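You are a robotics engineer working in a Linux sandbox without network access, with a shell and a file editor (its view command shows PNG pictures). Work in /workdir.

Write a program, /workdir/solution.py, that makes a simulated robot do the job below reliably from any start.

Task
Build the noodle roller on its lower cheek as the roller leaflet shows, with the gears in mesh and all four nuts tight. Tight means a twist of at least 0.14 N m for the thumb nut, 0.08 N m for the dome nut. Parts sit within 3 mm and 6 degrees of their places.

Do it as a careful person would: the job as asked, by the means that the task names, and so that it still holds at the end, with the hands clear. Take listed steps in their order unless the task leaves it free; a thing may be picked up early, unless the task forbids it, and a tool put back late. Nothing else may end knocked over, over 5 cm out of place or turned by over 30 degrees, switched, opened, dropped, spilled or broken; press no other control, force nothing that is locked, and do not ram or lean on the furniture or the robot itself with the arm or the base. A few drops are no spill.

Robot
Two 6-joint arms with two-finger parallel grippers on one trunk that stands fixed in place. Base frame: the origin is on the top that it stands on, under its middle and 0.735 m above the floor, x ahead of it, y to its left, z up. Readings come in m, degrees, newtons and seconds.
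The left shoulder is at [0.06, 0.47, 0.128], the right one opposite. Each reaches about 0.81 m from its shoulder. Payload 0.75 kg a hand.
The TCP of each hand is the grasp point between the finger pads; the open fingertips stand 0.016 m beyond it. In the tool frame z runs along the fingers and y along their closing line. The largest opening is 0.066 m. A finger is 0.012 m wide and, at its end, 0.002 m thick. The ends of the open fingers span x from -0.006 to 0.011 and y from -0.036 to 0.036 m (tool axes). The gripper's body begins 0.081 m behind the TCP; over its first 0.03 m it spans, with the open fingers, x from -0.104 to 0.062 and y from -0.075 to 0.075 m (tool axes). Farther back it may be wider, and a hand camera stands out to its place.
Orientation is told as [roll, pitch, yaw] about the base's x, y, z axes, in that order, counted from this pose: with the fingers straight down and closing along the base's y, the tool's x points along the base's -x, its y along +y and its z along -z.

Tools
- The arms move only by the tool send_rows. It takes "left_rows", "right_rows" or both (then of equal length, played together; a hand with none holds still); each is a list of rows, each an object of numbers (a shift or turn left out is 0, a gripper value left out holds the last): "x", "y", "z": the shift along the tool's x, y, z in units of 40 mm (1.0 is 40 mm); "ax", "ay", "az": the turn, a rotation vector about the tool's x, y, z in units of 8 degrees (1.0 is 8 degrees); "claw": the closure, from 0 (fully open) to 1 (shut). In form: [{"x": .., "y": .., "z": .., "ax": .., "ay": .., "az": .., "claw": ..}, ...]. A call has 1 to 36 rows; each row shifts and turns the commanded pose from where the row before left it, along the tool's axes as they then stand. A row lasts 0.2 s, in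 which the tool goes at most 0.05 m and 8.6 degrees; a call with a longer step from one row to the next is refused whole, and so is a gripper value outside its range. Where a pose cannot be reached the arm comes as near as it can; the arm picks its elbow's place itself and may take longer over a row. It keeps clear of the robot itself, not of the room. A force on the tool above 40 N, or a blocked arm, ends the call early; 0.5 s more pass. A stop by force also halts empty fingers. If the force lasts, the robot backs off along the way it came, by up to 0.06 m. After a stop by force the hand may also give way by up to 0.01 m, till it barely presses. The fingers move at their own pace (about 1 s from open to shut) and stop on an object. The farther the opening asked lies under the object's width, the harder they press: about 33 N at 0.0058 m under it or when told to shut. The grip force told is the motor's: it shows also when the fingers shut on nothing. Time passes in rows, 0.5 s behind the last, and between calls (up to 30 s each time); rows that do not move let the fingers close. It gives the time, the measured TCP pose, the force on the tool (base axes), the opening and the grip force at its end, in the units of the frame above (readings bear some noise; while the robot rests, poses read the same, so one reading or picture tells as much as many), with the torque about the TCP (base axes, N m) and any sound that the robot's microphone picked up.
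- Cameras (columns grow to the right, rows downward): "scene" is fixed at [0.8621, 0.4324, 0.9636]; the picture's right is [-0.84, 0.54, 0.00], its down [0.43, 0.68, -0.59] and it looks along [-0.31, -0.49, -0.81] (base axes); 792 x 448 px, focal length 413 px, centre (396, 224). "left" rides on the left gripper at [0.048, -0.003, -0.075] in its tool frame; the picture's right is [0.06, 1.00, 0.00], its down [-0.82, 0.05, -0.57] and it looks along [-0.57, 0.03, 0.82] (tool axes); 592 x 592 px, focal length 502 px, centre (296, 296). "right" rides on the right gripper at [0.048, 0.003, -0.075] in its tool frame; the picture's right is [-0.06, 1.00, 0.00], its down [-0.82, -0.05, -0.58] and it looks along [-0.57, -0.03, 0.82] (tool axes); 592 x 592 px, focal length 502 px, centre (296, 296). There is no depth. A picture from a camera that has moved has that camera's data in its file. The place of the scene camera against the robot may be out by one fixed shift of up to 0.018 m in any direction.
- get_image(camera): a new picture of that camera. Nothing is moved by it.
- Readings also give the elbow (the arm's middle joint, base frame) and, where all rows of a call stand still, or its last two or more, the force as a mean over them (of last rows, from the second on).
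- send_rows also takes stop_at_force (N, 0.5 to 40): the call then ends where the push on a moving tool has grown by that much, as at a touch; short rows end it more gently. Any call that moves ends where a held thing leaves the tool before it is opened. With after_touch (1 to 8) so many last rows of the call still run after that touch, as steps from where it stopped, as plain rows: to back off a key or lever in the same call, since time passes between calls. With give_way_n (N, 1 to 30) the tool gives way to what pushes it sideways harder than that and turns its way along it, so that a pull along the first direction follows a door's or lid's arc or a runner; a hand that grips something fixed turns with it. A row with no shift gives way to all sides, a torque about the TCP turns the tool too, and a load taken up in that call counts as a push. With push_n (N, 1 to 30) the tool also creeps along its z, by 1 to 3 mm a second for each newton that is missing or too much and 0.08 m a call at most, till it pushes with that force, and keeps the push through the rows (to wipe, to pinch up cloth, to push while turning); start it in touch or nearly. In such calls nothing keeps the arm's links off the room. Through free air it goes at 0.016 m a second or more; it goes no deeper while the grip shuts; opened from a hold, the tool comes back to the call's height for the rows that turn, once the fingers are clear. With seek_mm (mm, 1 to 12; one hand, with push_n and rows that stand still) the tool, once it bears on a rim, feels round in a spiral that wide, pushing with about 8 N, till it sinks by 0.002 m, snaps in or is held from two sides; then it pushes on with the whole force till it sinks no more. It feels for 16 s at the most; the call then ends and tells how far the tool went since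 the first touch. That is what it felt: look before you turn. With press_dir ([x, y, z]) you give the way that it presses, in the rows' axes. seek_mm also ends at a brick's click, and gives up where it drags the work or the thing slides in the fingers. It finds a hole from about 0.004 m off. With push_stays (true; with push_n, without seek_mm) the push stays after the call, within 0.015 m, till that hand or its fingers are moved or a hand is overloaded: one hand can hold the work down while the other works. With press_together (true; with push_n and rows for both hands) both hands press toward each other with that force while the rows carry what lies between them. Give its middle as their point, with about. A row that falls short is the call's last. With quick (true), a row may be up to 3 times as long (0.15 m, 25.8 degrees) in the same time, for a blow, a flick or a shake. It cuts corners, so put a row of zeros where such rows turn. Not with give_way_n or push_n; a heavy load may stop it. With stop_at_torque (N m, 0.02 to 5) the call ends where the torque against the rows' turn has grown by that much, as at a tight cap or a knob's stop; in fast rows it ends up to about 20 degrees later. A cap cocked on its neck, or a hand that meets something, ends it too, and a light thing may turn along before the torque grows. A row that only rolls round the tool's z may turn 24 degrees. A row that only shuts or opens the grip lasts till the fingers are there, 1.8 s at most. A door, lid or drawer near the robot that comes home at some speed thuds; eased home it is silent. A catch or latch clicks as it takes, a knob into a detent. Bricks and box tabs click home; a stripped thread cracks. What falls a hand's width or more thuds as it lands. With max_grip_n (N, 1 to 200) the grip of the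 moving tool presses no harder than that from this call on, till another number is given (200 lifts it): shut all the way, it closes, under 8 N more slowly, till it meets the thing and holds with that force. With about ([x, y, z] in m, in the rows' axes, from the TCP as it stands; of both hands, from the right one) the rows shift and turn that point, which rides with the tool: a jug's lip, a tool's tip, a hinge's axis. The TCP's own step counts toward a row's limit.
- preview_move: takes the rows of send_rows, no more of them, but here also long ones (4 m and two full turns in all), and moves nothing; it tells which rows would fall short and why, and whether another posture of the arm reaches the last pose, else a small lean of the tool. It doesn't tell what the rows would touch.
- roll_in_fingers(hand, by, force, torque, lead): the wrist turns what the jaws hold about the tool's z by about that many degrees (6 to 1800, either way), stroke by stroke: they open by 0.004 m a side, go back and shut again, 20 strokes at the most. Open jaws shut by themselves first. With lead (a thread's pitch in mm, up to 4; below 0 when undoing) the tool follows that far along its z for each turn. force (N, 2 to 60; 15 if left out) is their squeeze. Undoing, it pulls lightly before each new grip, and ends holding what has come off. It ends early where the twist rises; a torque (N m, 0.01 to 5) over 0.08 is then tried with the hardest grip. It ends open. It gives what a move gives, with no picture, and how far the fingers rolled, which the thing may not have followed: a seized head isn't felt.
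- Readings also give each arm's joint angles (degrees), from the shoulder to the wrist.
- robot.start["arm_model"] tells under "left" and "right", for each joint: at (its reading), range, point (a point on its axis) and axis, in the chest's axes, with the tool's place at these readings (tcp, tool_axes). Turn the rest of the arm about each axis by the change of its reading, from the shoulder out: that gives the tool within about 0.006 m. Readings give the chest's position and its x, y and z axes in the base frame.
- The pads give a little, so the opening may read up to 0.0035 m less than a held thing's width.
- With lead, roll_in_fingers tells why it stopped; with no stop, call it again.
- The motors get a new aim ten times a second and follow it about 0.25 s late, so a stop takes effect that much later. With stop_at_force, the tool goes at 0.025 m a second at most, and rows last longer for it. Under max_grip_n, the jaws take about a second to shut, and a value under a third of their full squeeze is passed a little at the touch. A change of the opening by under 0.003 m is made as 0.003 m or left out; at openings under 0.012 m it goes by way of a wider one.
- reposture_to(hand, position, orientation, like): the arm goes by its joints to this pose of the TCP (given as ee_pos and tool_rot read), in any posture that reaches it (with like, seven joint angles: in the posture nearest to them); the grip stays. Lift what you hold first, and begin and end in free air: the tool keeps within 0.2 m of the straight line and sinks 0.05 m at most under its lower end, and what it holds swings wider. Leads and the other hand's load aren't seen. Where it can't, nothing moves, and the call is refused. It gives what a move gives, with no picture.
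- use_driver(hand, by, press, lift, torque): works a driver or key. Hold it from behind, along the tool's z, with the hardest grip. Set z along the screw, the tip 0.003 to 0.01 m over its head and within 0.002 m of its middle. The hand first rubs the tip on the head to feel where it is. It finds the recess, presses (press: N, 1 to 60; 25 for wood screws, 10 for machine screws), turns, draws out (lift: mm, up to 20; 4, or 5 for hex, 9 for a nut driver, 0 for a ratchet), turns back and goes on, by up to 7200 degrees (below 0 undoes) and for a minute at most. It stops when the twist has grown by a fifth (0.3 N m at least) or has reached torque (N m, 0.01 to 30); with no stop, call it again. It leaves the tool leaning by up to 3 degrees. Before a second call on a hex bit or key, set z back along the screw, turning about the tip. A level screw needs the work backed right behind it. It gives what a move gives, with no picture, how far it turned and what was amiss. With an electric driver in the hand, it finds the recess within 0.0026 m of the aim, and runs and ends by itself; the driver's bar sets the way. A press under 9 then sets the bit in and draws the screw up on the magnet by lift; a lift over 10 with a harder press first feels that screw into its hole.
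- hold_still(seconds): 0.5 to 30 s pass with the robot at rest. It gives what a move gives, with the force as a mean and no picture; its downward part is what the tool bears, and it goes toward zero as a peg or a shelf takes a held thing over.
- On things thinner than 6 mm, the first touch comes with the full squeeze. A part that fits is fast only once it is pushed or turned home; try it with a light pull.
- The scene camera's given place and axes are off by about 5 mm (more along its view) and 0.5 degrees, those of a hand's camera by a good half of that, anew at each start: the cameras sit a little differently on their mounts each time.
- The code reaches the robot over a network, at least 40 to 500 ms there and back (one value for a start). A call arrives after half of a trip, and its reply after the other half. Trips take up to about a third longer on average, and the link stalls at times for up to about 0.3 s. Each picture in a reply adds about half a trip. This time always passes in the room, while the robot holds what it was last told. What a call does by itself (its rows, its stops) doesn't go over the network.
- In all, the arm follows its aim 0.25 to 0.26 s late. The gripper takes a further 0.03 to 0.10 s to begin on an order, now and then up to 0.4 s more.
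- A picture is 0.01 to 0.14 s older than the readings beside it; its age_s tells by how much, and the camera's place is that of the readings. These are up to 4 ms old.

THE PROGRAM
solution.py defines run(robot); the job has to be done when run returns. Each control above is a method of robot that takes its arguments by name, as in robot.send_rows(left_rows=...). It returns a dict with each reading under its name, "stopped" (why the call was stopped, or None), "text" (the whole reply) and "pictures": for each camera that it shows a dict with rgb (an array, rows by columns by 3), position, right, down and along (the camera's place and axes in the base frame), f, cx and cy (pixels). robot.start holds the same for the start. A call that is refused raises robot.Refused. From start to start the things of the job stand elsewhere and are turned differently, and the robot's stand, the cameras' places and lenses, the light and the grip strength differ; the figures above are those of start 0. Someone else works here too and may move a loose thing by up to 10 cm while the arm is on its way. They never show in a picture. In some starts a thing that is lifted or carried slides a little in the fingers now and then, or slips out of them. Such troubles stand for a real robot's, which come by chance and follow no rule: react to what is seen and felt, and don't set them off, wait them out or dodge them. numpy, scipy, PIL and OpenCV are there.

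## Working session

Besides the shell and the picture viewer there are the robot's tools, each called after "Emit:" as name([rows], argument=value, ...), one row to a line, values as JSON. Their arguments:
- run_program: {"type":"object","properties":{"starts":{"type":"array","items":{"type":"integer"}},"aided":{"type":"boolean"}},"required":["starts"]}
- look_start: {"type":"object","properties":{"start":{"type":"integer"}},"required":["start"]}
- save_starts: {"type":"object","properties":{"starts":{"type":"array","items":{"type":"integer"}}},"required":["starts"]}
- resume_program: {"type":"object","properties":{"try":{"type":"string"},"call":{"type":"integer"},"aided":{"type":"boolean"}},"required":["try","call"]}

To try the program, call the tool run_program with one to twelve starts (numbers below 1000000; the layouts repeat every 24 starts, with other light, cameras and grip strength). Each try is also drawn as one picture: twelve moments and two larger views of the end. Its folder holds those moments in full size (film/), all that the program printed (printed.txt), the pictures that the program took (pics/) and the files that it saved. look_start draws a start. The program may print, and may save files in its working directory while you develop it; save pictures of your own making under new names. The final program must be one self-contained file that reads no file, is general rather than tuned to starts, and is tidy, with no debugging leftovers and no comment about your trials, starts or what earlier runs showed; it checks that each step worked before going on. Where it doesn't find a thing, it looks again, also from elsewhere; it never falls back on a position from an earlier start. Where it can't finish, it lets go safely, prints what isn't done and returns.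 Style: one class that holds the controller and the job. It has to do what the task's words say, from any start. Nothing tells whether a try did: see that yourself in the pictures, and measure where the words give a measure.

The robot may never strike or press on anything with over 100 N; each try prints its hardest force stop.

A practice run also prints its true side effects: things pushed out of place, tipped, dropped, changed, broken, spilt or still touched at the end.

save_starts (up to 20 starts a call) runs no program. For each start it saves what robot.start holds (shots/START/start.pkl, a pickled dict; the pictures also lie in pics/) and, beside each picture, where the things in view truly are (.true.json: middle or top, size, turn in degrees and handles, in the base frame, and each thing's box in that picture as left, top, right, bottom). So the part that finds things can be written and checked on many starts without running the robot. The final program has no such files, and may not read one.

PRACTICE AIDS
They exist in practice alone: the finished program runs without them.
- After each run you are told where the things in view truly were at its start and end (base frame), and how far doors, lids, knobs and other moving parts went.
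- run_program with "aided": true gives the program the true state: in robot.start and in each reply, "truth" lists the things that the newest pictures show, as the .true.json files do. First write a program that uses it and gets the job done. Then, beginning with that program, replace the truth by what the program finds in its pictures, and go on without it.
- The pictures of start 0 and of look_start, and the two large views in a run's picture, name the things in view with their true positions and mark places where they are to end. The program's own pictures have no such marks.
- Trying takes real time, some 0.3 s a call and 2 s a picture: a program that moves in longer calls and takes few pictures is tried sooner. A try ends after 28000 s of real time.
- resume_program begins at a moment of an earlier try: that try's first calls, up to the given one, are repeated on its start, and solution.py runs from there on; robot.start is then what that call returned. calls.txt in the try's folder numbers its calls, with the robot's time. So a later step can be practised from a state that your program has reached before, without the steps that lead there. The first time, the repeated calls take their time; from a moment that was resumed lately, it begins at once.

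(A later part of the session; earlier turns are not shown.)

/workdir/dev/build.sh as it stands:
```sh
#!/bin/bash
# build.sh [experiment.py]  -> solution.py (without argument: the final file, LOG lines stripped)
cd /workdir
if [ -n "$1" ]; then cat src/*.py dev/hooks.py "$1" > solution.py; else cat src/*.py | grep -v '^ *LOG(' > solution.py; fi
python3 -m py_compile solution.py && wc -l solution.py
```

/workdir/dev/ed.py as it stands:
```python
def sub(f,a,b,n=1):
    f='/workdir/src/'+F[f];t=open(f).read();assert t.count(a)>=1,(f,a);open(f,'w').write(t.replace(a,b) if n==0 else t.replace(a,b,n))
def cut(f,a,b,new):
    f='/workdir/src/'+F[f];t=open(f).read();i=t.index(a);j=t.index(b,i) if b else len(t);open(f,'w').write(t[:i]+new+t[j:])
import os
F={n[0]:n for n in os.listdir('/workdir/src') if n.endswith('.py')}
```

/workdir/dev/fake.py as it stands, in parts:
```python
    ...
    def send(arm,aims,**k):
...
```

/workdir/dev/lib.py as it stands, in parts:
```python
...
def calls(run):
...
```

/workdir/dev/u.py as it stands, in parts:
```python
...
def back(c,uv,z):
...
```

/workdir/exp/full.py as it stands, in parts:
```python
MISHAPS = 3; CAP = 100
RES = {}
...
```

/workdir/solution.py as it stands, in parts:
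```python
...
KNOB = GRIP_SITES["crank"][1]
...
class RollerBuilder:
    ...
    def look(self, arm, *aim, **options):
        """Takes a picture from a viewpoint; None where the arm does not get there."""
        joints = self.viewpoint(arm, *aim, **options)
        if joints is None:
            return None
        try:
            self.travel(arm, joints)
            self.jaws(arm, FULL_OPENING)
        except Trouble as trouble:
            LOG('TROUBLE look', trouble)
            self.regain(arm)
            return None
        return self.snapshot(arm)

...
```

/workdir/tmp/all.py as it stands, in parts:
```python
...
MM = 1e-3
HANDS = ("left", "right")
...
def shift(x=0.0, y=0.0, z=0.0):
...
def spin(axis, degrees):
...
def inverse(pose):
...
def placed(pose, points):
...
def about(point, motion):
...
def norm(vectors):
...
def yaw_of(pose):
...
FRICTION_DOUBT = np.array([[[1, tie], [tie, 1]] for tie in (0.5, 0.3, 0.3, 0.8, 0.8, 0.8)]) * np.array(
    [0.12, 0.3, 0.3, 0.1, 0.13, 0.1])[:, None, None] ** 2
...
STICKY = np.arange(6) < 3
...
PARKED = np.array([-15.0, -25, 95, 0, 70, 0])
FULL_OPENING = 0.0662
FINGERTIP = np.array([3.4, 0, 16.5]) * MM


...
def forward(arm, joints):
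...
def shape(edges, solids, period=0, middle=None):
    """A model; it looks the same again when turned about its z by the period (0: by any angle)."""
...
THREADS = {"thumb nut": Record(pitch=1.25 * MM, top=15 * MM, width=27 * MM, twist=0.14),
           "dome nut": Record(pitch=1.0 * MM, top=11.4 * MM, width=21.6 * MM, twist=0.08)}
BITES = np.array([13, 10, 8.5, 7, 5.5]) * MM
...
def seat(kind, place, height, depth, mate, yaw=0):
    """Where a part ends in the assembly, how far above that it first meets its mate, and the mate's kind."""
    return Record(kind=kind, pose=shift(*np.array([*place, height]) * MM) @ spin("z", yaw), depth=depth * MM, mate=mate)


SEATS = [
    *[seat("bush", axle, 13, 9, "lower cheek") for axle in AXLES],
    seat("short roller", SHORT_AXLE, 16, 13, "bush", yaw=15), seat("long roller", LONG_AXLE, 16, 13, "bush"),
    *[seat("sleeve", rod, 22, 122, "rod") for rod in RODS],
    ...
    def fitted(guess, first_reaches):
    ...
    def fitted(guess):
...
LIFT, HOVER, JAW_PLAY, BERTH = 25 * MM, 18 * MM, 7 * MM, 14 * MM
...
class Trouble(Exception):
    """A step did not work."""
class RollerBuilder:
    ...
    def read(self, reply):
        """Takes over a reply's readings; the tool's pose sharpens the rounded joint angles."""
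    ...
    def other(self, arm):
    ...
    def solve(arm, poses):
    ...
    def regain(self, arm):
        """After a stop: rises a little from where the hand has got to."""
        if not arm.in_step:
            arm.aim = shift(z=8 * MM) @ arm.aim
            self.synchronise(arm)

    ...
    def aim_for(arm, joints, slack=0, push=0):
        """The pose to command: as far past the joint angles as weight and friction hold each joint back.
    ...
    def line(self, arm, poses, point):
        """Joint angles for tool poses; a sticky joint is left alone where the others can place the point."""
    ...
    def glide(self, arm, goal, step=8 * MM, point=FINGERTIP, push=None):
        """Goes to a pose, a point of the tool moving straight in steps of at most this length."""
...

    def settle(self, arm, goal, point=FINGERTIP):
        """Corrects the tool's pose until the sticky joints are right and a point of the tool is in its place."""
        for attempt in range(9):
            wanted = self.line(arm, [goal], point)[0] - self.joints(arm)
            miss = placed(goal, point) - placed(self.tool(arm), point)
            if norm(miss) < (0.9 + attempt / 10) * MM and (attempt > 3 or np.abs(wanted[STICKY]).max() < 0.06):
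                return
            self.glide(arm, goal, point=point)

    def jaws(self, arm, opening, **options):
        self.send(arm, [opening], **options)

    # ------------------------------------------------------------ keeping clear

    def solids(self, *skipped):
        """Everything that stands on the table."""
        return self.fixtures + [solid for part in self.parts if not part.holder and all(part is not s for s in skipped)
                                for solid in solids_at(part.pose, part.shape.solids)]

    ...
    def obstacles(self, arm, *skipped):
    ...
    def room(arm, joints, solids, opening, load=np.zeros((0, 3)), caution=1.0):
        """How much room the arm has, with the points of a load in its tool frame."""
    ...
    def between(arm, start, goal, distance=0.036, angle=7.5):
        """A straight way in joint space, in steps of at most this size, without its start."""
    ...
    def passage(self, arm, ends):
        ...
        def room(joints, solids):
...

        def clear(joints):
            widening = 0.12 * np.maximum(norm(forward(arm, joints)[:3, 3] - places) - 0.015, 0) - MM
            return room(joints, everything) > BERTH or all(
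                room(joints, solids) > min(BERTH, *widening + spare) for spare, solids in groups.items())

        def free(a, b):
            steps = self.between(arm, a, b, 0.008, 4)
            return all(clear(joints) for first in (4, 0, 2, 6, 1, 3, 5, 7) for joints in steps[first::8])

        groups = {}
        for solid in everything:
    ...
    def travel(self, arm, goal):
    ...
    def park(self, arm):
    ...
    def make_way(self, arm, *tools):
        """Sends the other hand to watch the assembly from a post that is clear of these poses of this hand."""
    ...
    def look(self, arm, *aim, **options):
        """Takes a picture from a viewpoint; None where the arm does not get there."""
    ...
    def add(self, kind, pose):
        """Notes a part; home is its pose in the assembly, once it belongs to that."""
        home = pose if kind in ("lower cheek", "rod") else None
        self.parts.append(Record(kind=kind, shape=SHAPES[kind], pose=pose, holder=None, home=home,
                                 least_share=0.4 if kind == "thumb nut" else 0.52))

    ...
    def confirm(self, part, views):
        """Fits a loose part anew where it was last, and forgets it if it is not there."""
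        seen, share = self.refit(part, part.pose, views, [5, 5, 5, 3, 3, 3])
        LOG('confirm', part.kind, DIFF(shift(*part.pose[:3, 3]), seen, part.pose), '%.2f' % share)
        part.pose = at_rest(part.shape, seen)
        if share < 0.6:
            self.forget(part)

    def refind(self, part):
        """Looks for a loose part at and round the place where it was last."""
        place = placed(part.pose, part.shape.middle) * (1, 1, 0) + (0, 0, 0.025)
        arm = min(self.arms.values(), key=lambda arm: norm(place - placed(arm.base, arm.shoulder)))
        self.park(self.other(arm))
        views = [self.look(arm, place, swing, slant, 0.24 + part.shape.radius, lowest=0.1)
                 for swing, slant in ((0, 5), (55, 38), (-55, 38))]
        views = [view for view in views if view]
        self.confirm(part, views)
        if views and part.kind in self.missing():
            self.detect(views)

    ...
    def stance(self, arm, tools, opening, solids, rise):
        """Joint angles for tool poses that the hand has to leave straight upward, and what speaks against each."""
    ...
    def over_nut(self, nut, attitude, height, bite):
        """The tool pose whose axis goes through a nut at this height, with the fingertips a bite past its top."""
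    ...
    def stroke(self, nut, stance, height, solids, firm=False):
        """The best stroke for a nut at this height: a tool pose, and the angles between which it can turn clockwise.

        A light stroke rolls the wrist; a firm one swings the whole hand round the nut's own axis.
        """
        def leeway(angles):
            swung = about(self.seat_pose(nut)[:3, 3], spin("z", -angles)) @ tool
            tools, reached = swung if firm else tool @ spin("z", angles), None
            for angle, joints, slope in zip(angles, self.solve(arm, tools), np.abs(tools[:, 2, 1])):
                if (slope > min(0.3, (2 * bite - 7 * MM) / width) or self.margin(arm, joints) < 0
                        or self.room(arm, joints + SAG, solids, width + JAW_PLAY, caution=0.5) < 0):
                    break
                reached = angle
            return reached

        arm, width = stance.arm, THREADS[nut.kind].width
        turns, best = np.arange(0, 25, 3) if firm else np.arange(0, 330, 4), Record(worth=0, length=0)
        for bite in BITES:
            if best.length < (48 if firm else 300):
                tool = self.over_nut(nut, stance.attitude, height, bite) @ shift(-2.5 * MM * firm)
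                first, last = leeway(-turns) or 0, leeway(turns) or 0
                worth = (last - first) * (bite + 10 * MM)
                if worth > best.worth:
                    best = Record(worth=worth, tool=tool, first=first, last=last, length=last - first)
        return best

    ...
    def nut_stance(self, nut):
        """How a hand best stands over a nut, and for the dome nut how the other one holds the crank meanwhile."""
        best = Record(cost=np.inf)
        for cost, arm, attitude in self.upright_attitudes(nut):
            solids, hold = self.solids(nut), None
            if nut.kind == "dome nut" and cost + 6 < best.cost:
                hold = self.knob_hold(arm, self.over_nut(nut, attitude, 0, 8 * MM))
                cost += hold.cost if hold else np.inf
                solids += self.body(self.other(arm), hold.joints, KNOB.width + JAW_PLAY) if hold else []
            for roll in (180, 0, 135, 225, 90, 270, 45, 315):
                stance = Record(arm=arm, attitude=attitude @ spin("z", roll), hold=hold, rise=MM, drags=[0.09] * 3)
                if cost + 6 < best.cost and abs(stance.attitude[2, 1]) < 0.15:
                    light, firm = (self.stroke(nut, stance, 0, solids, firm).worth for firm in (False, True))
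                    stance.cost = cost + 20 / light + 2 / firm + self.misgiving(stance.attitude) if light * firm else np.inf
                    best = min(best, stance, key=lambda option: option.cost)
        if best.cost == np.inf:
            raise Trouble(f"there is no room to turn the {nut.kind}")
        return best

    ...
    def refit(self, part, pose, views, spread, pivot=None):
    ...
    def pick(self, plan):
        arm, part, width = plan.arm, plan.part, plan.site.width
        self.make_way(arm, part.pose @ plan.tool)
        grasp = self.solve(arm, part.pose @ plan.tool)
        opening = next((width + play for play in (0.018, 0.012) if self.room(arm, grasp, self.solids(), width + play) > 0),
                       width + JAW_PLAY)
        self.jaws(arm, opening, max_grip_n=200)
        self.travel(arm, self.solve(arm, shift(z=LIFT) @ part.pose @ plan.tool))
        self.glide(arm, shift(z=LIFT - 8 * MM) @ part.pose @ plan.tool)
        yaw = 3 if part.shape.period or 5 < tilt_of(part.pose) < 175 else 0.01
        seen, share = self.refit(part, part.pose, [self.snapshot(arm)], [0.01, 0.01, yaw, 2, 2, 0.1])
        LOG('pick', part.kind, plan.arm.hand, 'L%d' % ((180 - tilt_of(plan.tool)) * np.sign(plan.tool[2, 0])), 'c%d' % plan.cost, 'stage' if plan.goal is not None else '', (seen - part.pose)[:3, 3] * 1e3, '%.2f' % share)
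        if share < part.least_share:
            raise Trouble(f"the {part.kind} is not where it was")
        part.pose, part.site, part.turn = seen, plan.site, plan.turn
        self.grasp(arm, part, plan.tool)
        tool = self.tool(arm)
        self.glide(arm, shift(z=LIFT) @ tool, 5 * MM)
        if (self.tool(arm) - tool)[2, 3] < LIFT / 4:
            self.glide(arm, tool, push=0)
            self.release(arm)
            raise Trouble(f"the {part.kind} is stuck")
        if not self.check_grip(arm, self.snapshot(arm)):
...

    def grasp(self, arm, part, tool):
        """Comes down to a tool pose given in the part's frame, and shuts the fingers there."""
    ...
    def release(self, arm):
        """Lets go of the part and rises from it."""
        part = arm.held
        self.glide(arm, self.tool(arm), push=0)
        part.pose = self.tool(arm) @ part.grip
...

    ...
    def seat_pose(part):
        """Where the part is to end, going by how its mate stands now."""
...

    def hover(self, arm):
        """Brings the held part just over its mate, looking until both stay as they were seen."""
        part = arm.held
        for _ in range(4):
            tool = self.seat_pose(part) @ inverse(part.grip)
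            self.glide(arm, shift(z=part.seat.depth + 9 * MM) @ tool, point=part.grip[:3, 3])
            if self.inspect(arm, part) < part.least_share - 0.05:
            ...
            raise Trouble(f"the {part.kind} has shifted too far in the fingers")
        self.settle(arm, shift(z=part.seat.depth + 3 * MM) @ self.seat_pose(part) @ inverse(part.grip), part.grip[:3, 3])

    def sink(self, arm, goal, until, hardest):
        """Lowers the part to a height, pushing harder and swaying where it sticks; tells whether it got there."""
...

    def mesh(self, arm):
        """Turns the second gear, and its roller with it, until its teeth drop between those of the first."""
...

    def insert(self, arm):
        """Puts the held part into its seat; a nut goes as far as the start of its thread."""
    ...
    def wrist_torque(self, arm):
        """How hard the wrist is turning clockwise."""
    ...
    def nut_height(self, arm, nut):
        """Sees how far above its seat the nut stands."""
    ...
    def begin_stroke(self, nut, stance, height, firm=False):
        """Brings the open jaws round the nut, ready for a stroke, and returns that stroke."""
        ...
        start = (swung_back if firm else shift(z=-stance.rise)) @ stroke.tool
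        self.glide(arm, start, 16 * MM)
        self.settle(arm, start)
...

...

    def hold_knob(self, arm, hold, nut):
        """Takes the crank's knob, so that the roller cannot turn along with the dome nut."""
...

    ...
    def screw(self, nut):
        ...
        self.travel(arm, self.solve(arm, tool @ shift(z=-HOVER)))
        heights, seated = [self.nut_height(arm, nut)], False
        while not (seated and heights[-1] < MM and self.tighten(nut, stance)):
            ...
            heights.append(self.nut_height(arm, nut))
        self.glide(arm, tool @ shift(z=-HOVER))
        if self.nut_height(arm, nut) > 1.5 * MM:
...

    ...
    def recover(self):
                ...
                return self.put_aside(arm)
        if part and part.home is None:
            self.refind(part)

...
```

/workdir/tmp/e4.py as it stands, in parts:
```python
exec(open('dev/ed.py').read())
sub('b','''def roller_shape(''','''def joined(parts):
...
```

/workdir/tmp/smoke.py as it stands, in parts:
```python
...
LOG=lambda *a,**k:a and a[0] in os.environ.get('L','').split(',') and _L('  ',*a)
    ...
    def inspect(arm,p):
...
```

```bash
cd /workdir && cat dev/lib.py dev/fake.py | head -90; cat > tmp/q.py <<'E'
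exec(open('/workdir/dev/lib.py').read())
import glob
for d in sorted(glob.glob('runs/022_*')+glob.glob('runs/019_*')):
    L=calls(d);rest=[];back={'left':[],'right':[]};still=[]
    def T(o,h):
        R=Rotation.from_euler("xyz", o[f"{h}_tool_rot"], degrees=True).as_matrix() * (-1, 1, -1)
        return -R[:,2]@o[h+'_torque']
    for (n0,k0,o0),(n,k,o) in zip(L,L[1:]):
        for h in HANDS:
            if h+'_torque' not in o or h+'_torque' not in o0: continue
            rows=k.get(h+'_rows')
            if not rows and n=='send_rows': rest.append(T(o,h)-T(o0,h))
            if rows and 'claw' in rows[0] and len(rows)>2 and k.get('max_grip_n')==200 and rows[-1].get('az',0)<-.3: back[h].append(T(o,h))
    print(d,'rest sd %.3f'%(np.std(rest)/2**.5),{h:'%d %.3f %.3f'%(len(b),np.mean(b),np.std(b)) for h,b in back.items() if b})
E
OMP_NUM_THREADS=1 python3 tmp/q.py
```

```text
import glob,pickle,json,sys,time,os
_t=''.join(open(_f).read() for _f in sorted(glob.glob('/workdir/src/*.py')));open('/workdir/tmp/all.py','w').write(_t);exec(compile(_t,'/workdir/tmp/all.py','exec'))
np.set_printoptions(linewidth=200,suppress=True,precision=2)
def dots(im,px,col=(255,0,0),sc=1,o=(0,0),r=10):
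    for u in px: cv2.circle(im,tuple((((u-o+.5)*sc-.5)*16).astype(int).tolist()),r,col,-1,16,4)
def mont(ims,cols,out='/workdir/tmp/a.jpg'):
    H=max(i.shape[0] for i in ims);W=max(i.shape[1] for i in ims);g=np.zeros((-(-len(ims)//cols)*H,cols*W,3),np.uint8)
    for k,i in enumerate(ims): g[k//cols*H:k//cols*H+i.shape[0],k%cols*W:k%cols*W+i.shape[1]]=i
    cv2.imwrite(out,g)
def label(im,t,y=12): cv2.putText(im,t,(2,y),0,.4,(0,0,0),3);cv2.putText(im,t,(2,y),0,.4,(0,255,255),1);return im
def truth(s):
    th=json.load(open(f'/workdir/shots/{s%24}/pics/000_scene.true.json'))['things'];T={t['name']:t for t in th}
    uc=np.array(T['upper cheek']['centre']);d=uc-T['short roller']['centre'];B=spin('z',heading(d)-heading(np.array([-3.5,555])));o=uc-placed(B,[.061,.2645,0])
    return shift(o[0],o[1])@B,th
def loadview(n):
    n=n.rsplit('.',1)[0] if n.endswith(('.pk','.jpg')) else n
    v=Record(**pickle.load(open(n+'.pk','rb')));v.rgb=cv2.imread(n+'.jpg')[...,::-1].copy();v.free=cv2.imdecode(v.free,0);v.name=n;v.movers=[];v.blockers=getattr(v,"blockers",[]);return v
def calls(run):
    f=open(run+'/calls.pk','rb');L=[]
    while True:
        try: L.append(pickle.load(f))
        except Exception: return L
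def bgr(v): return v.rgb[...,::-1].copy()
def overlay(v,items,im=None,col=(255,0,0),sc=1,o=(0,0),r=9):
    im=bgr(v) if im is None else im
    for e,p in items: dots(im,outline_in(v,SHAPES[e].edges if isinstance(e,str) else e,p).pixels,col,sc,o,r)
    return im
def LOG(*a,quiet=None):
    if a: print(*a)
def DIFF(pivot, a, b): return untwist(inverse(pivot) @ a @ inverse(b) @ pivot) * np.repeat([57.3, 1e3], 3)
def offline(run,relocate=True,upto=None):
    L=calls(run);st=dict(L[0][2]);s=int(run.rsplit('start',1)[1])
    V=[loadview(f) for f in sorted(glob.glob(run+'/v/*.pk'))[:upto]]
    st['pictures']={h:dict(right=[1,0,0],down=[0,1,0],along=[0,0,1],position=[0,0,0]) for h in HANDS}
    job=RollerBuilder(Record(start=st));job.base=V[0].base;job.fixtures+=V[0].fixtures;job.truth=st.get('truth');job.leaflet=V[0].fixtures[0]
    for k,p in KIT_PLACES: job.add(k,shift(*np.array(p)*MM))
    for v in V:
        a=job.arms[v.arm.hand];v.saved=v.arm
        for k in('offsets','base','mount','first_mount'):
            if hasattr(v.arm,k): setattr(a,k,getattr(v.arm,k))
        v.arm=a
    job.views=V
    for v in V: v.pose=v.arm.base@forward(v.arm,v.told+v.arm.offsets)@v.arm.mount
    if relocate:
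        if '/009_' in run or '/010_' in run:
            S=pickle.load(open(f'/workdir/shots/{s}/start.pkl','rb'));j0=RollerBuilder(Record(start=S))
            for h,a in job.arms.items():
                ms=np.array([locate_mount(v,j0.arms[h].mount) for v in V[:28] if v.arm is a]);a.first_mount=np.median(ms,0);a.mdev=norm(ms[:,:3,3]-a.first_mount[:3,3])*1e3
            for v in V: job.sight(v,1.5)
            for a in job.arms.values(): job.calibrate(a)
        for v in V: job.sight(v,.5)
        for a in job.arms.values(): job.calibrate(a);a.misfit=norm(job.misfit[:-12].reshape(-1,6))
    return job

def cached(run):
    f=run+'/cache.pk'
    if not os.path.exists(f):
        job=offline(run);pickle.dump(({h:{k:getattr(a,k) for k in('offsets','base','mount','first_mount')} for h,a in job.arms.items()},[v.pose for v in job.views]),open(f,'wb'));return job
    job=offline(run,False);A,P=pickle.load(open(f,'rb'))
    for h in A: vars(job.arms[h]).update(A[h])
    for v,p in zip(job.views,P): v.pose=p
    return job
def trueK(job,th=None):
    T=[t for t in job.truth if t['name'] in('upper cheek','short roller','long roller')];P=np.array([t['centre'][:2] for t in T])
    Q=np.array([{'u':(61,265),'s':(60,-290),'l':(60,-210)}[t['name'][0]] for t in T])*MM
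    p,q=(P-P.mean(0))@[1,1j],(Q-Q.mean(0))@[1,1j]
    return shift(*Q.mean(0))@spin('z',np.angle((q*p.conj()).sum(),deg=True))@shift(*-P.mean(0))
def crop(v,p,r,size=220,items=(),gamma=1):
    c=project(v,p);R=r*v.focal/norm(p-v.pose[:3,3]);sc=size/2/R;o=c-R
    im=cv2.warpAffine(bgr(v),np.array([[sc,0,(.5-o[0])*sc-.5],[0,sc,(.5-o[1])*sc-.5]]),(size,size),flags=cv2.INTER_CUBIC)
    im=(255*(im/255)**gamma).astype(np.uint8)
    return overlay(v,items,im,(0,0,255),sc,o,6)
def leads(r):
    "per call: (hand, told before, told after, cmd, previous row cmd)"
    L=calls(r);job=offline(r,False,1);X=[]
    for name,k,o in L[1:]:
        if name=='get_image': continue
        b={h:a.told for h,a in job.arms.items()};job.read(o)
        for h,a in job.arms.items():
            if name=='reposture_to' and k['hand']==h: a.aim=frame(Rotation.from_euler('xyz',k['orientation'],degrees=True).as_matrix()*(-1,1,-1),k['position']);a.ok=1
            for w in k.get(h+'_rows',[]): p=a.aim;a.aim=a.aim@twist(np.r_[np.radians([8*w.get(n,0) for n in('ax','ay','az')]),[.04*w.get(n,0) for n in 'xyz']])
            if 'x' in k.get(h+'_rows',[{}])[0] and hasattr(a,'ok'): X.append(Record(h=h,q0=b[h],q=a.told,c=backward(a,a.aim),c0=backward(a,p),n=len(k[h+'_rows']),g=jacobian(a,a.told,(0,0,-.1))[5],a=a))
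    return X
def state(path):
    class U(pickle.Unpickler):
        def persistent_load(s, i): return SHAPES[i[1]] if i[0] == 'shape' else GRIP_SITES[i[1]][i[2]] if i[0] == 'site' else cv2.imdecode(np.frombuffer(i[1], np.uint8), -1)
    if 'state' not in path: path=max(glob.glob(f'/workdir/runs/{path}/state_*.pk'),key=lambda f:int(f[:-3].rsplit('_',1)[1]))[14:-3]
    job = RollerBuilder.__new__(RollerBuilder); vars(job).update(U(open('/workdir/runs/' + path + '.pk', 'rb')).load());return job
def layout(s):
    D=pickle.load(open(f'/workdir/lay/{s}.pk','rb'));job=RollerBuilder(Record(start=pickle.load(open(f'/workdir/shots/{s}/start.pkl','rb'))))
runs/019_start0 rest sd 0.019 {}
runs/019_start10 rest sd 0.020 {}
runs/019_start13 rest sd 0.020 {}
runs/019_start2 rest sd 0.022 {}
runs/019_start6 rest sd 0.021 {}
runs/019_start7 rest sd 0.022 {}
runs/022_start0 rest sd 0.020 {'left': '9 -0.082 0.015', 'right': '4 -0.099 0.028'}
runs/022_start10 rest sd 0.020 {}
runs/022_start13 rest sd 0.022 {'left': '4 -0.067 0.025', 'right': '12 -0.084 0.022'}
runs/022_start2 rest sd 0.021 {'left': '23 -0.102 0.038', 'right': '4 -0.049 0.017'}
runs/022_start22 rest sd 0.020 {'left': '4 -0.065 0.017', 'right': '10 -0.101 0.055'}
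runs/022_start4 rest sd 0.021 {'left': '7 -0.063 0.017'}
runs/022_start6 rest sd 0.021 {}
runs/022_start8 rest sd 0.020 {'left': '4 -0.062 0.030', 'right': '20 -0.084 0.023'}
```

```bash
cd /workdir && sed -n '/^def search/,/^def resting/p' src/c_vision.py
```

```text
def search(shape, attitudes, views, place, reach, blockers):
    """The pose of a part that lies near a place in one of these attitudes, and the share of its outline seen."""
    views = varied([view for view in views if in_sight(view, place[None] + (0, 0, 8 * MM), blockers)[0]], place, 5)
    coarse, half = closeups(views[:4], place, shape.radius + reach, 1.4), int(1.4 * reach / MM) + 12
    if not coarse:
        return None, 0.0
    windows = [edge_windows(view, half) for view in coarse]
    steps = np.arange(-reach, reach + MM, 1.5 * MM)
    inside = distances(place * (1, 1, 0), block((-80, -380, -99), (250, 380, 99))) < -reach
    shifts = np.stack(grid(steps, steps, np.linspace(BOARD_TOP, 0, 1 if inside else 6) - BOARD_TOP / 2), 1)
    cells = [np.clip(np.round(project(view, place + shifts) - project(view, place)), -half, half).astype(int) + half
             for view in coarse]
    guesses = []
    for attitude in attitudes:
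        pose = resting(shape, attitude, (*place[:2], BOARD_TOP / 2))
        score = np.zeros(len(shifts))
        for view, window, cell in zip(coarse, windows, cells):
            outline = outline_in(view, shape.edges, pose, solids_at(pose, shape.solids[:4]))
            columns, rows = np.round(outline.pixels).astype(int).T
            seen = window[np.round(heading(outline.normals) / 22.5).astype(int) % 8, rows, columns]
            score += np.tensordot(outline.lengths.astype(np.float32), seen, 1)[cell[:, 1], cell[:, 0]]
        guesses.append((score.max(), shift(*shifts[score.argmax()]) @ pose))
    guesses = [pose for _, pose in sorted(guesses, key=lambda guess: -guess[0])]
    tilts = [round(float(tilt_of(pose))) for pose in guesses]
    guesses = [pose for rank, pose in enumerate(guesses) if tilts[:rank].count(tilts[rank]) < 2][:14]
    guesses = [fit_shape(shape, pose, coarse, [10, 10, 10, 3, 3, 3], (4, 3, 3, 2)) for pose in guesses]
    guesses.sort(key=lambda pose: -agreement(shape, pose, coarse, blockers))
    return best_fit(shape, guesses[:3], closeups(views, place, shape.radius + reach, 1.6), blockers)


def best_fit(shape, guesses, views, blockers):
    """Fits a resting part from each guess, and then from the best one's look-alikes."""
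    def fitted(guess):
        pose = fit_shape(shape, guess, views, [8, 8, 8, 3, 3, 3], (4, 3, 2, 2), blockers)
        share = agreement(shape, pose, views, blockers)
        afloat = abs(clearance(placed(pose, shape.edges[:, :3]), 0, blockers)) / MM
        trust = 1 - 0.25 * ramp(afloat, 1.2, 3.5)
        return share * trust, pose

    best = max(map(fitted, guesses), key=lambda fit: fit[0])
    centred = best[1] @ shift(*shape.middle)
    turns = {0: [spin("x", 180)], 90: [spin("z", 30), spin("z", 60)], 360: []}[shape.period]
    alike = [centred @ turn @ shift(*-shape.middle) @ shift(z=lift) for turn in turns
             for lift in ([0] if shape.period else [0, -4 * MM, -8 * MM])]
    best = max([best, *map(fitted, alike)], key=lambda fit: fit[0])
    return best[1], best[0]


def at_rest(shape, pose):
    """A fitted pose, set exactly level on the board or the table where it nearly is so."""
    middle, tilt = placed(pose, shape.middle), tilt_of(pose)
    reversible = shape is SHAPES["gear"] or shape is SHAPES["upper cheek"] or shape is SHAPES["sleeve"]
    if reversible and pose[2, 2] < pose[0, 2] / 3 - 1e-6:
        return at_rest(shape, pose @ shift(z=2 * shape.middle[2]) @ spin("x", 180))
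    if not shape.period:
        pose = shift(*middle) @ spin("z", heading(pose[:3, 2])) @ spin("y", tilt) @ shift(*-shape.middle)
    level = shift(*middle) @ spin("z", yaw_of(pose)) @ spin("x", 180 * (tilt > 90)) @ shift(*-shape.middle)
    for ground in (0, BOARD_TOP):
        drop = placed(level, shape.edges[:, :3])[:, 2].min() - ground
        if abs(wrapped(tilt, 180)) < 9 and abs(drop) < 1.5 * MM:
            return shift(z=-drop) @ level
    return pose


def resting(shape, attitude, place):
```

```bash
cd /workdir && cp -r src src_ctx8 && cat > tmp/e.py <<'E'
exec(open('dev/ed.py').read())
# 1 roller tilt
sub('d','''        def clear(joints):
            widening''','''        def droop(joints):
            """How far a roller is tilted in the way in which its weight can turn it between the fingers."""
            tool = forward(arm, joints)
            return np.abs(np.cross((tool @ arm.held.grip)[:, :3, 2], tool[:, :3, 1])[:, 2]).max()

        def clear(joints):
            widening''')
sub('d','''            steps = self.between(arm, a, b, 0.008, 4)
''','''            steps = self.between(arm, a, b, 0.008, 4)
            if arm.held and "roller" in arm.held.kind and droop(steps) > max(0.35, droop(ends) + 0.05):
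                return False
''')
# 2 settle
cut('d','    def settle(','    def jaws(','''    def settle(self, arm, goal, point=FINGERTIP):
        """Corrects the tool's pose until the sticky joints are right and a point of the tool is in its place."""
        held_up = 0
        for attempt in range(9):
            wanted = self.line(arm, [goal], point)[0] - self.joints(arm)
            miss = placed(goal, point) - placed(self.tool(arm), point)
            if norm(miss) < (0.9 + attempt / 10) * MM and (attempt > 3 or np.abs(wanted[STICKY]).max() < 0.06):
                return
            held_up = held_up + 1 if miss[2] < -4.5 * MM else 0
            if held_up > 3:
                raise Trouble(f"the {arm.hand} hand has come down on something")
            self.glide(arm, goal, point=point)

''')
sub('d','''        self.send(arm, [opening], **options)
''','''        self.send(arm, [opening], **options)

    def open_for(self, arm, tool, width):
        """Opens the jaws as far beyond a part's width as there is room for in a pose."""
        joints, solids = self.solve(arm, tool), self.obstacles(arm)
        roomy = (width + play for play in (0.018, 0.012) if self.room(arm, joints, solids, width + play) > 0)
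        self.jaws(arm, next(roomy, width + JAW_PLAY), max_grip_n=200)
''')
sub('d','''            arm.aim = shift(z=8 * MM) @ arm.aim
''','''            arm.aim = shift(z=3 * MM) @ self.aim_for(arm, self.joints(arm))
''')
cut('g','        arm, part, width = plan.arm','        self.travel(arm, self.solve(arm, shift(z=LIFT) @ part.pose','''        arm, part = plan.arm, plan.part
        self.make_way(arm, part.pose @ plan.tool)
        self.open_for(arm, part.pose @ plan.tool, plan.site.width)
''')
# 3 second hover
sub('g','''    def hover(self, arm):
        """Brings the held part just over its mate, looking until both stay as they were seen."""''','''    def hover(self, arm, depth):
        """Brings the held part to just over this height above its seat, looking until both stay as they were seen."""''')
sub('g','shift(z=part.seat.depth + 9 * MM)','shift(z=depth + 9 * MM)')
sub('g','shift(z=part.seat.depth + 3 * MM)','shift(z=depth + 3 * MM)')
sub('g','''    def mesh(self, arm):''','''    def enter(self, arm, depth):
        """Takes the held part a little way into or onto what it meets at this height above its seat."""
        for _ in range(5):
            self.hover(arm, depth)
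            if self.sink(arm, self.seat_pose(arm.held), depth - 3 * MM, 4):
                return
        raise Trouble(f"the {arm.held.kind} does not enter")

    def mesh(self, arm):''')
cut('g','    def insert(',None,'''    def book(self, part, doubt=0.0):
        """Counts a part as fitted if it stands in its seat, or a nut at the start of its thread; tells whether it does."""
        off = (part.pose - self.seat_pose(part))[:3, 3]
        LOG('seated', part.kind, off * 1e3, 'yaw %.1f' % yaw_of(inverse(self.seat_pose(part)) @ part.pose))
        if norm(off[:2]) < 2 * MM + doubt and off[2] < part.seat.spare + doubt:
            turn = spin("z", yaw_of(inverse(self.assembly @ part.seat.pose) @ part.pose))
            part.home = shift(z=off[2] * (part.kind in THREADS)) @ part.seat.pose @ turn
        return part.home is not None

    def insert(self, arm):
        """Puts the held part into its seat; a nut goes as far as the start of its thread."""
        part = arm.held
        way = shift(z=np.linspace(part.seat.depth + HOVER, 0, 4)) @ self.seat_pose(part) @ inverse(part.grip)
        self.make_way(arm, *way)
        self.travel(arm, self.solve(arm, way[0]))
        self.enter(arm, part.seat.depth)
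        if part.kind == "upper cheek":
            self.enter(arm, ROD_ENDS)
        if part.kind == "gear" and self.fitted("gear"):
            self.mesh(arm)
        for hardest in (8, 16, 16):
            if not arm.held:
                self.grasp(arm, part, inverse(part.grip))
            self.sink(arm, self.seat_pose(part), part.seat.spare, hardest)
            self.release(arm)
            if self.inspect(arm, part) < 0.35 or norm((part.pose - self.seat_pose(part))[:2, 3]) > 3 * MM:
                break
            if self.book(part):
                return
        raise Trouble(f"the {part.kind} does not go home")

    def find_on_mate(self, part):
        """Sees whether a part that got away over its seat has slid onto its mate."""
        goal = self.seat_pose(part)
        if norm((part.pose - goal)[:2, 3]) > 0.015:
            return False
        views = self.look_round(placed(goal, part.shape.middle), part.shape.radius)
        spread = [2, 2, 4 if part.shape.period else 0.01, 1, 1, 3]
        guesses = shift(z=np.arange(0, min(part.seat.depth, 0.03), 0.008)) @ goal
        pose, share = max((self.refit(part, guess, views, spread) for guess in guesses), key=lambda fit: fit[1])
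        LOG('on mate', part.kind, (pose - goal)[:3, 3] * 1e3, '%.2f' % share)
        if share < part.least_share + 0.1 or norm((pose - goal)[:2, 3]) > 4 * MM:
            return False
        part.pose = pose
        self.book(part, doubt=MM)
        return True
''')
sub('b','''    """Where a part ends in the assembly, how far above that it first meets its mate, and the mate's kind."""
    return Record(kind=kind, pose=shift(*np.array([*place, height]) * MM) @ spin("z", yaw), depth=depth * MM, mate=mate)
''','''    """Where a part ends in the assembly, how far above that it first meets its mate, and the mate's kind.

    Its spare is the height at which it may be let go.
    """
    return Record(kind=kind, pose=shift(*np.array([*place, height]) * MM) @ spin("z", yaw), depth=depth * MM, mate=mate,
                  spare=(depth - 3 if kind in THREADS else 1.5) * MM)
''')
sub('b','SEATS = [','ROD_ENDS = 23 * MM\nSEATS = [')
# 4 recover
sub('e','if share < 0.6:','if share < part.least_share + 0.08:')
cut('e','    def refind(','        self.confirm(part, views)\n        if views','''    def look_round(self, place, radius):
        """Pictures of a place from above and from both sides, by the nearer hand."""
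        arm = min(self.arms.values(), key=lambda arm: norm(place - placed(arm.base, arm.shoulder)))
        self.park(self.other(arm))
        views = [self.look(arm, place, swing, slant, 0.24 + radius, lowest=0.1)
                 for swing, slant in ((0, 5), (55, 38), (-55, 38))]
        return [view for view in views if view]

    def refind(self, part):
        """Looks for a loose part at and round the place where it was last."""
        views = self.look_round(placed(part.pose, part.shape.middle) * (1, 1, 0) + (0, 0, 0.025), part.shape.radius)
''')
sub('d','0.4 if kind == "thumb nut" else 0.52','0.4 if kind in ("thumb nut", "crank") else 0.52')
sub('i','''            part = arm.held
            if part:''','''            part, arm.friction, arm.doubt = arm.held, np.zeros((6, 2)), FRICTION_DOUBT
            if part:''')
sub('i','if part and part.home is None:','if part and part.home is None and not self.find_on_mate(part):')
# 5 strokes
sub('f','''            tools, reached = swung if firm else tool @ spin("z", angles), None''','''            tools, reached = swung if firm else tool @ spin("z", angles), 0''')
cut('f','        turns, best = np.arange(0, 25, 3)','                worth = (last','''        turns, best = np.linspace(0, 24 if firm else 47, 9), Record(worth=0, length=0)
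        for bite in BITES:
            if best.length < 2 * turns[-1]:
                tool = self.over_nut(nut, stance.attitude, height, bite) @ shift(-(2.5 if firm else 1.5) * MM)
                first, last = leeway(-turns), leeway(turns)
''')
sub('f','cost + 6 < best.cost','cost + 11 < best.cost',0)
sub('f','''                stance = Record(arm=arm, attitude=attitude @ spin("z", roll), hold=hold, rise=MM, drags=[0.09] * 3)''','''                stance = Record(arm=arm, attitude=attitude @ spin("z", roll), hold=hold, rise=MM, twists=[],
                                drags=[WRIST_DRAG] * 3, cost=cost + 4 * abs(np.sin(np.radians(roll))))''')
sub('f','''                if cost + 11 < best.cost and abs(''','''                if stance.cost + 11 < best.cost and abs(''')
sub('f','stance.cost = cost + 20 / light','stance.cost += 20 / light')
sub('a','FULL_OPENING = 0.0662\n','FULL_OPENING = 0.0662\nWRIST_DRAG = 0.09\n')
cut('h','        self.glide(arm, start, 16 * MM)','    def hold_knob','''        depth = (inverse(start) @ self.tool(arm))[2, 3]
        if depth < -7 * MM:
            self.open_for(arm, start, THREADS[nut.kind].width)
            self.settle(arm, start @ shift(z=depth))
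        self.glide(arm, start, 16 * MM)
        self.settle(arm, start)
        LOG('stroke %d %d' % (stroke.first, stroke.last), 'bite %.1f' % (stroke.worth / stroke.length * 1e3 - 10), 'q3 %d' % arm.told[2], 'rise %.1f' % (stance.rise * 1e3))
        return stroke

    def run_down(self, nut, stance, height):
        """Turns the nut some way down with a light grip; tells whether it should be on its seat by now.

        The jaws shut only a little below its width, so they cannot shove it if they lose it.
        """
        arm, thread = stance.arm, THREADS[nut.kind]
        target = height - 3 * MM if height > 3.5 * MM else -0.3 * MM
        stroke, rises = self.begin_stroke(nut, stance, max(target, 0)), []
        aim = self.aim_for(arm, self.solve(arm, shift(z=-stance.rise) @ stroke.tool))
        first, last = aim @ spin("z", [stroke.first, stroke.last])
        while height > target and len(rises) < 16:
            self.send(arm, [thread.width + JAW_PLAY, first, thread.width - 3.5 * MM, last], max_grip_n=8)
            strayed = (self.tool(arm) - stroke.tool)[:3, 3]
            rises.append(strayed[2])
            LOG(' roll T%d' % (1e3 * self.wrist_torque(arm)), 'w%.1f' % (arm.width * 1e3), self.reply[arm.hand + '_grip_force'], strayed * 1e3)
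            if arm.width < thread.width - 2.3 * MM:
                break
            height += stance.attitude[2, 2] * thread.pitch * stroke.length / 360
            nut.home = shift(z=max(height, 0)) @ nut.seat.pose
            if abs(sum(rises[-2:])) > 6 * MM or norm(strayed[:2]) > 3 * MM:
                break
        stance.rise = np.clip(stance.rise + sum(rises) / (len(rises) + 2), -2 * MM, 3 * MM)
        self.send(arm, [thread.width + JAW_PLAY, aim @ spin("z", stroke.first / 3)], max_grip_n=200)
        stance.drags.append(0.01 - self.wrist_torque(arm))
        return height <= 0

    @staticmethod
    def is_tight(twists, wanted):
        """Whether the last of these noisy readings show a twist; the fewer they are, the further they must exceed it."""
        counts = np.arange(1, len(twists) + 1)
        margins = np.where(counts < 24, 0.17 / np.sqrt(counts), 0)
        return (np.cumsum(twists[::-1]) / counts > wanted + margins)[1:].any()

    def tighten(self, nut, stance):
        """Twists the nut with the hardest grip; tells whether it has come tight."""
        arm, thread, twists = stance.arm, THREADS[nut.kind], stance.twists
        for _ in range(4):
            stroke, turned, tight = self.begin_stroke(nut, stance, 0, firm=True), 0, False
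            self.jaws(arm, thread.width - JAW_PLAY)
            centre = placed(inverse(self.tool(arm)) @ self.seat_pose(nut), (0, 0, thread.top - 4.5 * MM))
            while not tight and turned < stroke.length and arm.width > thread.width - 3 * MM:
                step = min(5 if sum(twists[-2:]) > thread.twist else 8, stroke.length - turned + 2)
                swing = about(placed(self.tool(arm), centre), spin("z", -step))
                self.glide(arm, swing @ self.tool(arm), 14 * MM, centre, push=0)
                if turned:
                    twists.append((self.wrist_torque(arm) - np.median(stance.drags)) / -stance.attitude[2, 2])
                LOG(' twist %d - %d' % (self.wrist_torque(arm) * 1e3, np.median(stance.drags) * 1e3), 'w%.1f' % (arm.width * 1e3), (placed(self.tool(arm), centre) - placed(self.seat_pose(nut), (0, 0, thread.top - 4.5 * MM))) * 1e3)
                turned, tight = turned + step, self.is_tight(twists, thread.twist)
            self.jaws(arm, thread.width + JAW_PLAY)
            if tight or turned < stroke.length:
                break
        return tight

''')
cut('h','        heights, seated = [self.nut_height','        self.glide(arm, tool @ shift(z=-HOVER))','''        heights, seated = [], False
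        while True:
            heights.append(self.nut_height(arm, nut))
            if len(heights) > 7 and min(heights[-7:]) > min(heights[:-7]) - 0.3 * MM:
                raise Trouble(f"the {nut.kind} does not come tight")
            try:
                if seated and heights[-1] < 0.8 * MM and self.tighten(nut, stance):
                    break
                seated = self.run_down(nut, stance, heights[-1])
            except Trouble:
                if "left the tool" not in self.reply["text"]:
                    raise
                self.jaws(arm, THREADS[nut.kind].width + JAW_PLAY, max_grip_n=200)
                for either in self.arms.values():
                    self.regain(either)
''')
E
python3 tmp/e.py; sed -n '/def fake/,$p' dev/fake.py; export OMP_NUM_THREADS=1; (L=screw,TROUBLE timeout 570 python3 tmp/smoke.py 2 10 6 13 > tmp/s1.txt 2>&1 & L=screw,TROUBLE timeout 570 python3 tmp/smoke.py 12 22 0 4 > tmp/s2.txt 2>&1; wait); cat tmp/s1.txt tmp/s2.txt | cut -c1-250 | head -60
```

```text
def fake(job):
    job.n=job.rows=0
    for a in job.arms.values(): a.tb=rng.uniform(.75,1.3,6);a.b0=rng.normal(0,[.08,.2,.2,.07,.1,.07]);a.told=PARKED.copy();a.in_step=True;a.friction=np.zeros((6,2));a.doubt=FRICTION_DOUBT;a.aim=forward(a,a.told)
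    def send(arm,aims,**k):
        job.n+=1;job.last_moved=arm;job.rows+=4
        for A in aims:
            if np.isscalar(A):
                job.rows+=5;fn=[f.name for f in traceback.extract_stack()]
                arm.width=(max(A,THREADS[job.in_work.kind].width-.001) if 'run_down' in fn or 'tighten' in fn else A) or (.016 if k.get('max_grip_n')==12 else job.in_work.site.width);continue
            job.rows+=len(job.rows_to(arm,A))
            N=twist(np.r_[rng.normal(0,np.radians(.1),3),rng.normal(0,.0003,3)])
            m=joint_margin(backward(arm,A))
            if m<-4: print('   margin %.1f'%m,job.in_work and job.in_work.kind,[f.name for f in traceback.extract_stack()[-5:-1]],backward(arm,A))
            c=backward(arm,A@N);g=jacobian(arm,c,(0,0,-.1))[5];c=c-LEAD-LEAD_PER_LEVER*g-arm.b0;b=arm.tb*(DEAD_BAND-BAND_PER_LEVER*g);arm.told=np.clip(arm.told,c-b,c+b)
    job.send=send
   screw left 44 c101
   screw left 15 c29
   screw right 10 c23
   screw left 44 c161
2 [True, True] calls 834 sim 2087s cpu 63s
   screw right 10 c23
   screw left 10 c23
   screw right 0 c12
   screw right 7 c25
   TROUBLE the left arm finds no free way
10 [True, True] calls 466 sim 1082s cpu 61s
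   screw left 28 c56
   screw left 10 c23
   screw right 1 c14
   screw left 18 c42
6 [True, True] calls 572 sim 1346s cpu 90s
   screw right 10 c23
   screw left 10 c23
   screw right 0 c12
   screw right 10 c29
13 [True, True] calls 467 sim 1103s cpu 64s
   screw left 34 c90
   screw left 10 c24
   screw right 10 c23
   screw left 37 c80
12 [True, True] calls 649 sim 1588s cpu 61s
   screw right 27 c67
   screw left 0 c12
   screw right 10 c23
   screw left 10 c31
22 [True, True] calls 583 sim 1386s cpu 55s
   screw right 25 c51
   screw left 21 c48
   screw right 9 c22
   screw right 27 c63
0 [True, True] calls 581 sim 1422s cpu 64s
   screw left 11 c25
   screw left 0 c12
   screw right 10 c23
   screw left 10 c28
4 [True, True] calls 510 sim 1229s cpu 48s
```

```bash
cd /workdir && cat > tmp/e.py <<'E'
exec(open('dev/ed.py').read())
sub('h','''                for either in self.arms.values():
                    self.regain(either)
''','''                self.regain(arm)
''')
sub('h','''            heights.append(self.nut_height(arm, nut))
            if len''','''            if stance.hold and self.other(arm).width < KNOB.width - 3 * MM:
                raise Trouble("the crank's knob has slipped out of the fingers")
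            heights.append(self.nut_height(arm, nut))
            if len''')
E
python3 tmp/e.py; sed -i 's/MISHAPS = 3; CAP = 100/MISHAPS = 4; CAP = 150/' exp/full.py; dev/build.sh exp/full.py; python3 -m pyflakes solution.py 2>&1 | head; df -h /workdir | tail -1; du -sh runs
```

```text
2321 solution.py
python3.13: No module named pyflakes
/dev/vda        252G  3.2G   78G   4% /
1.6G	runs
```

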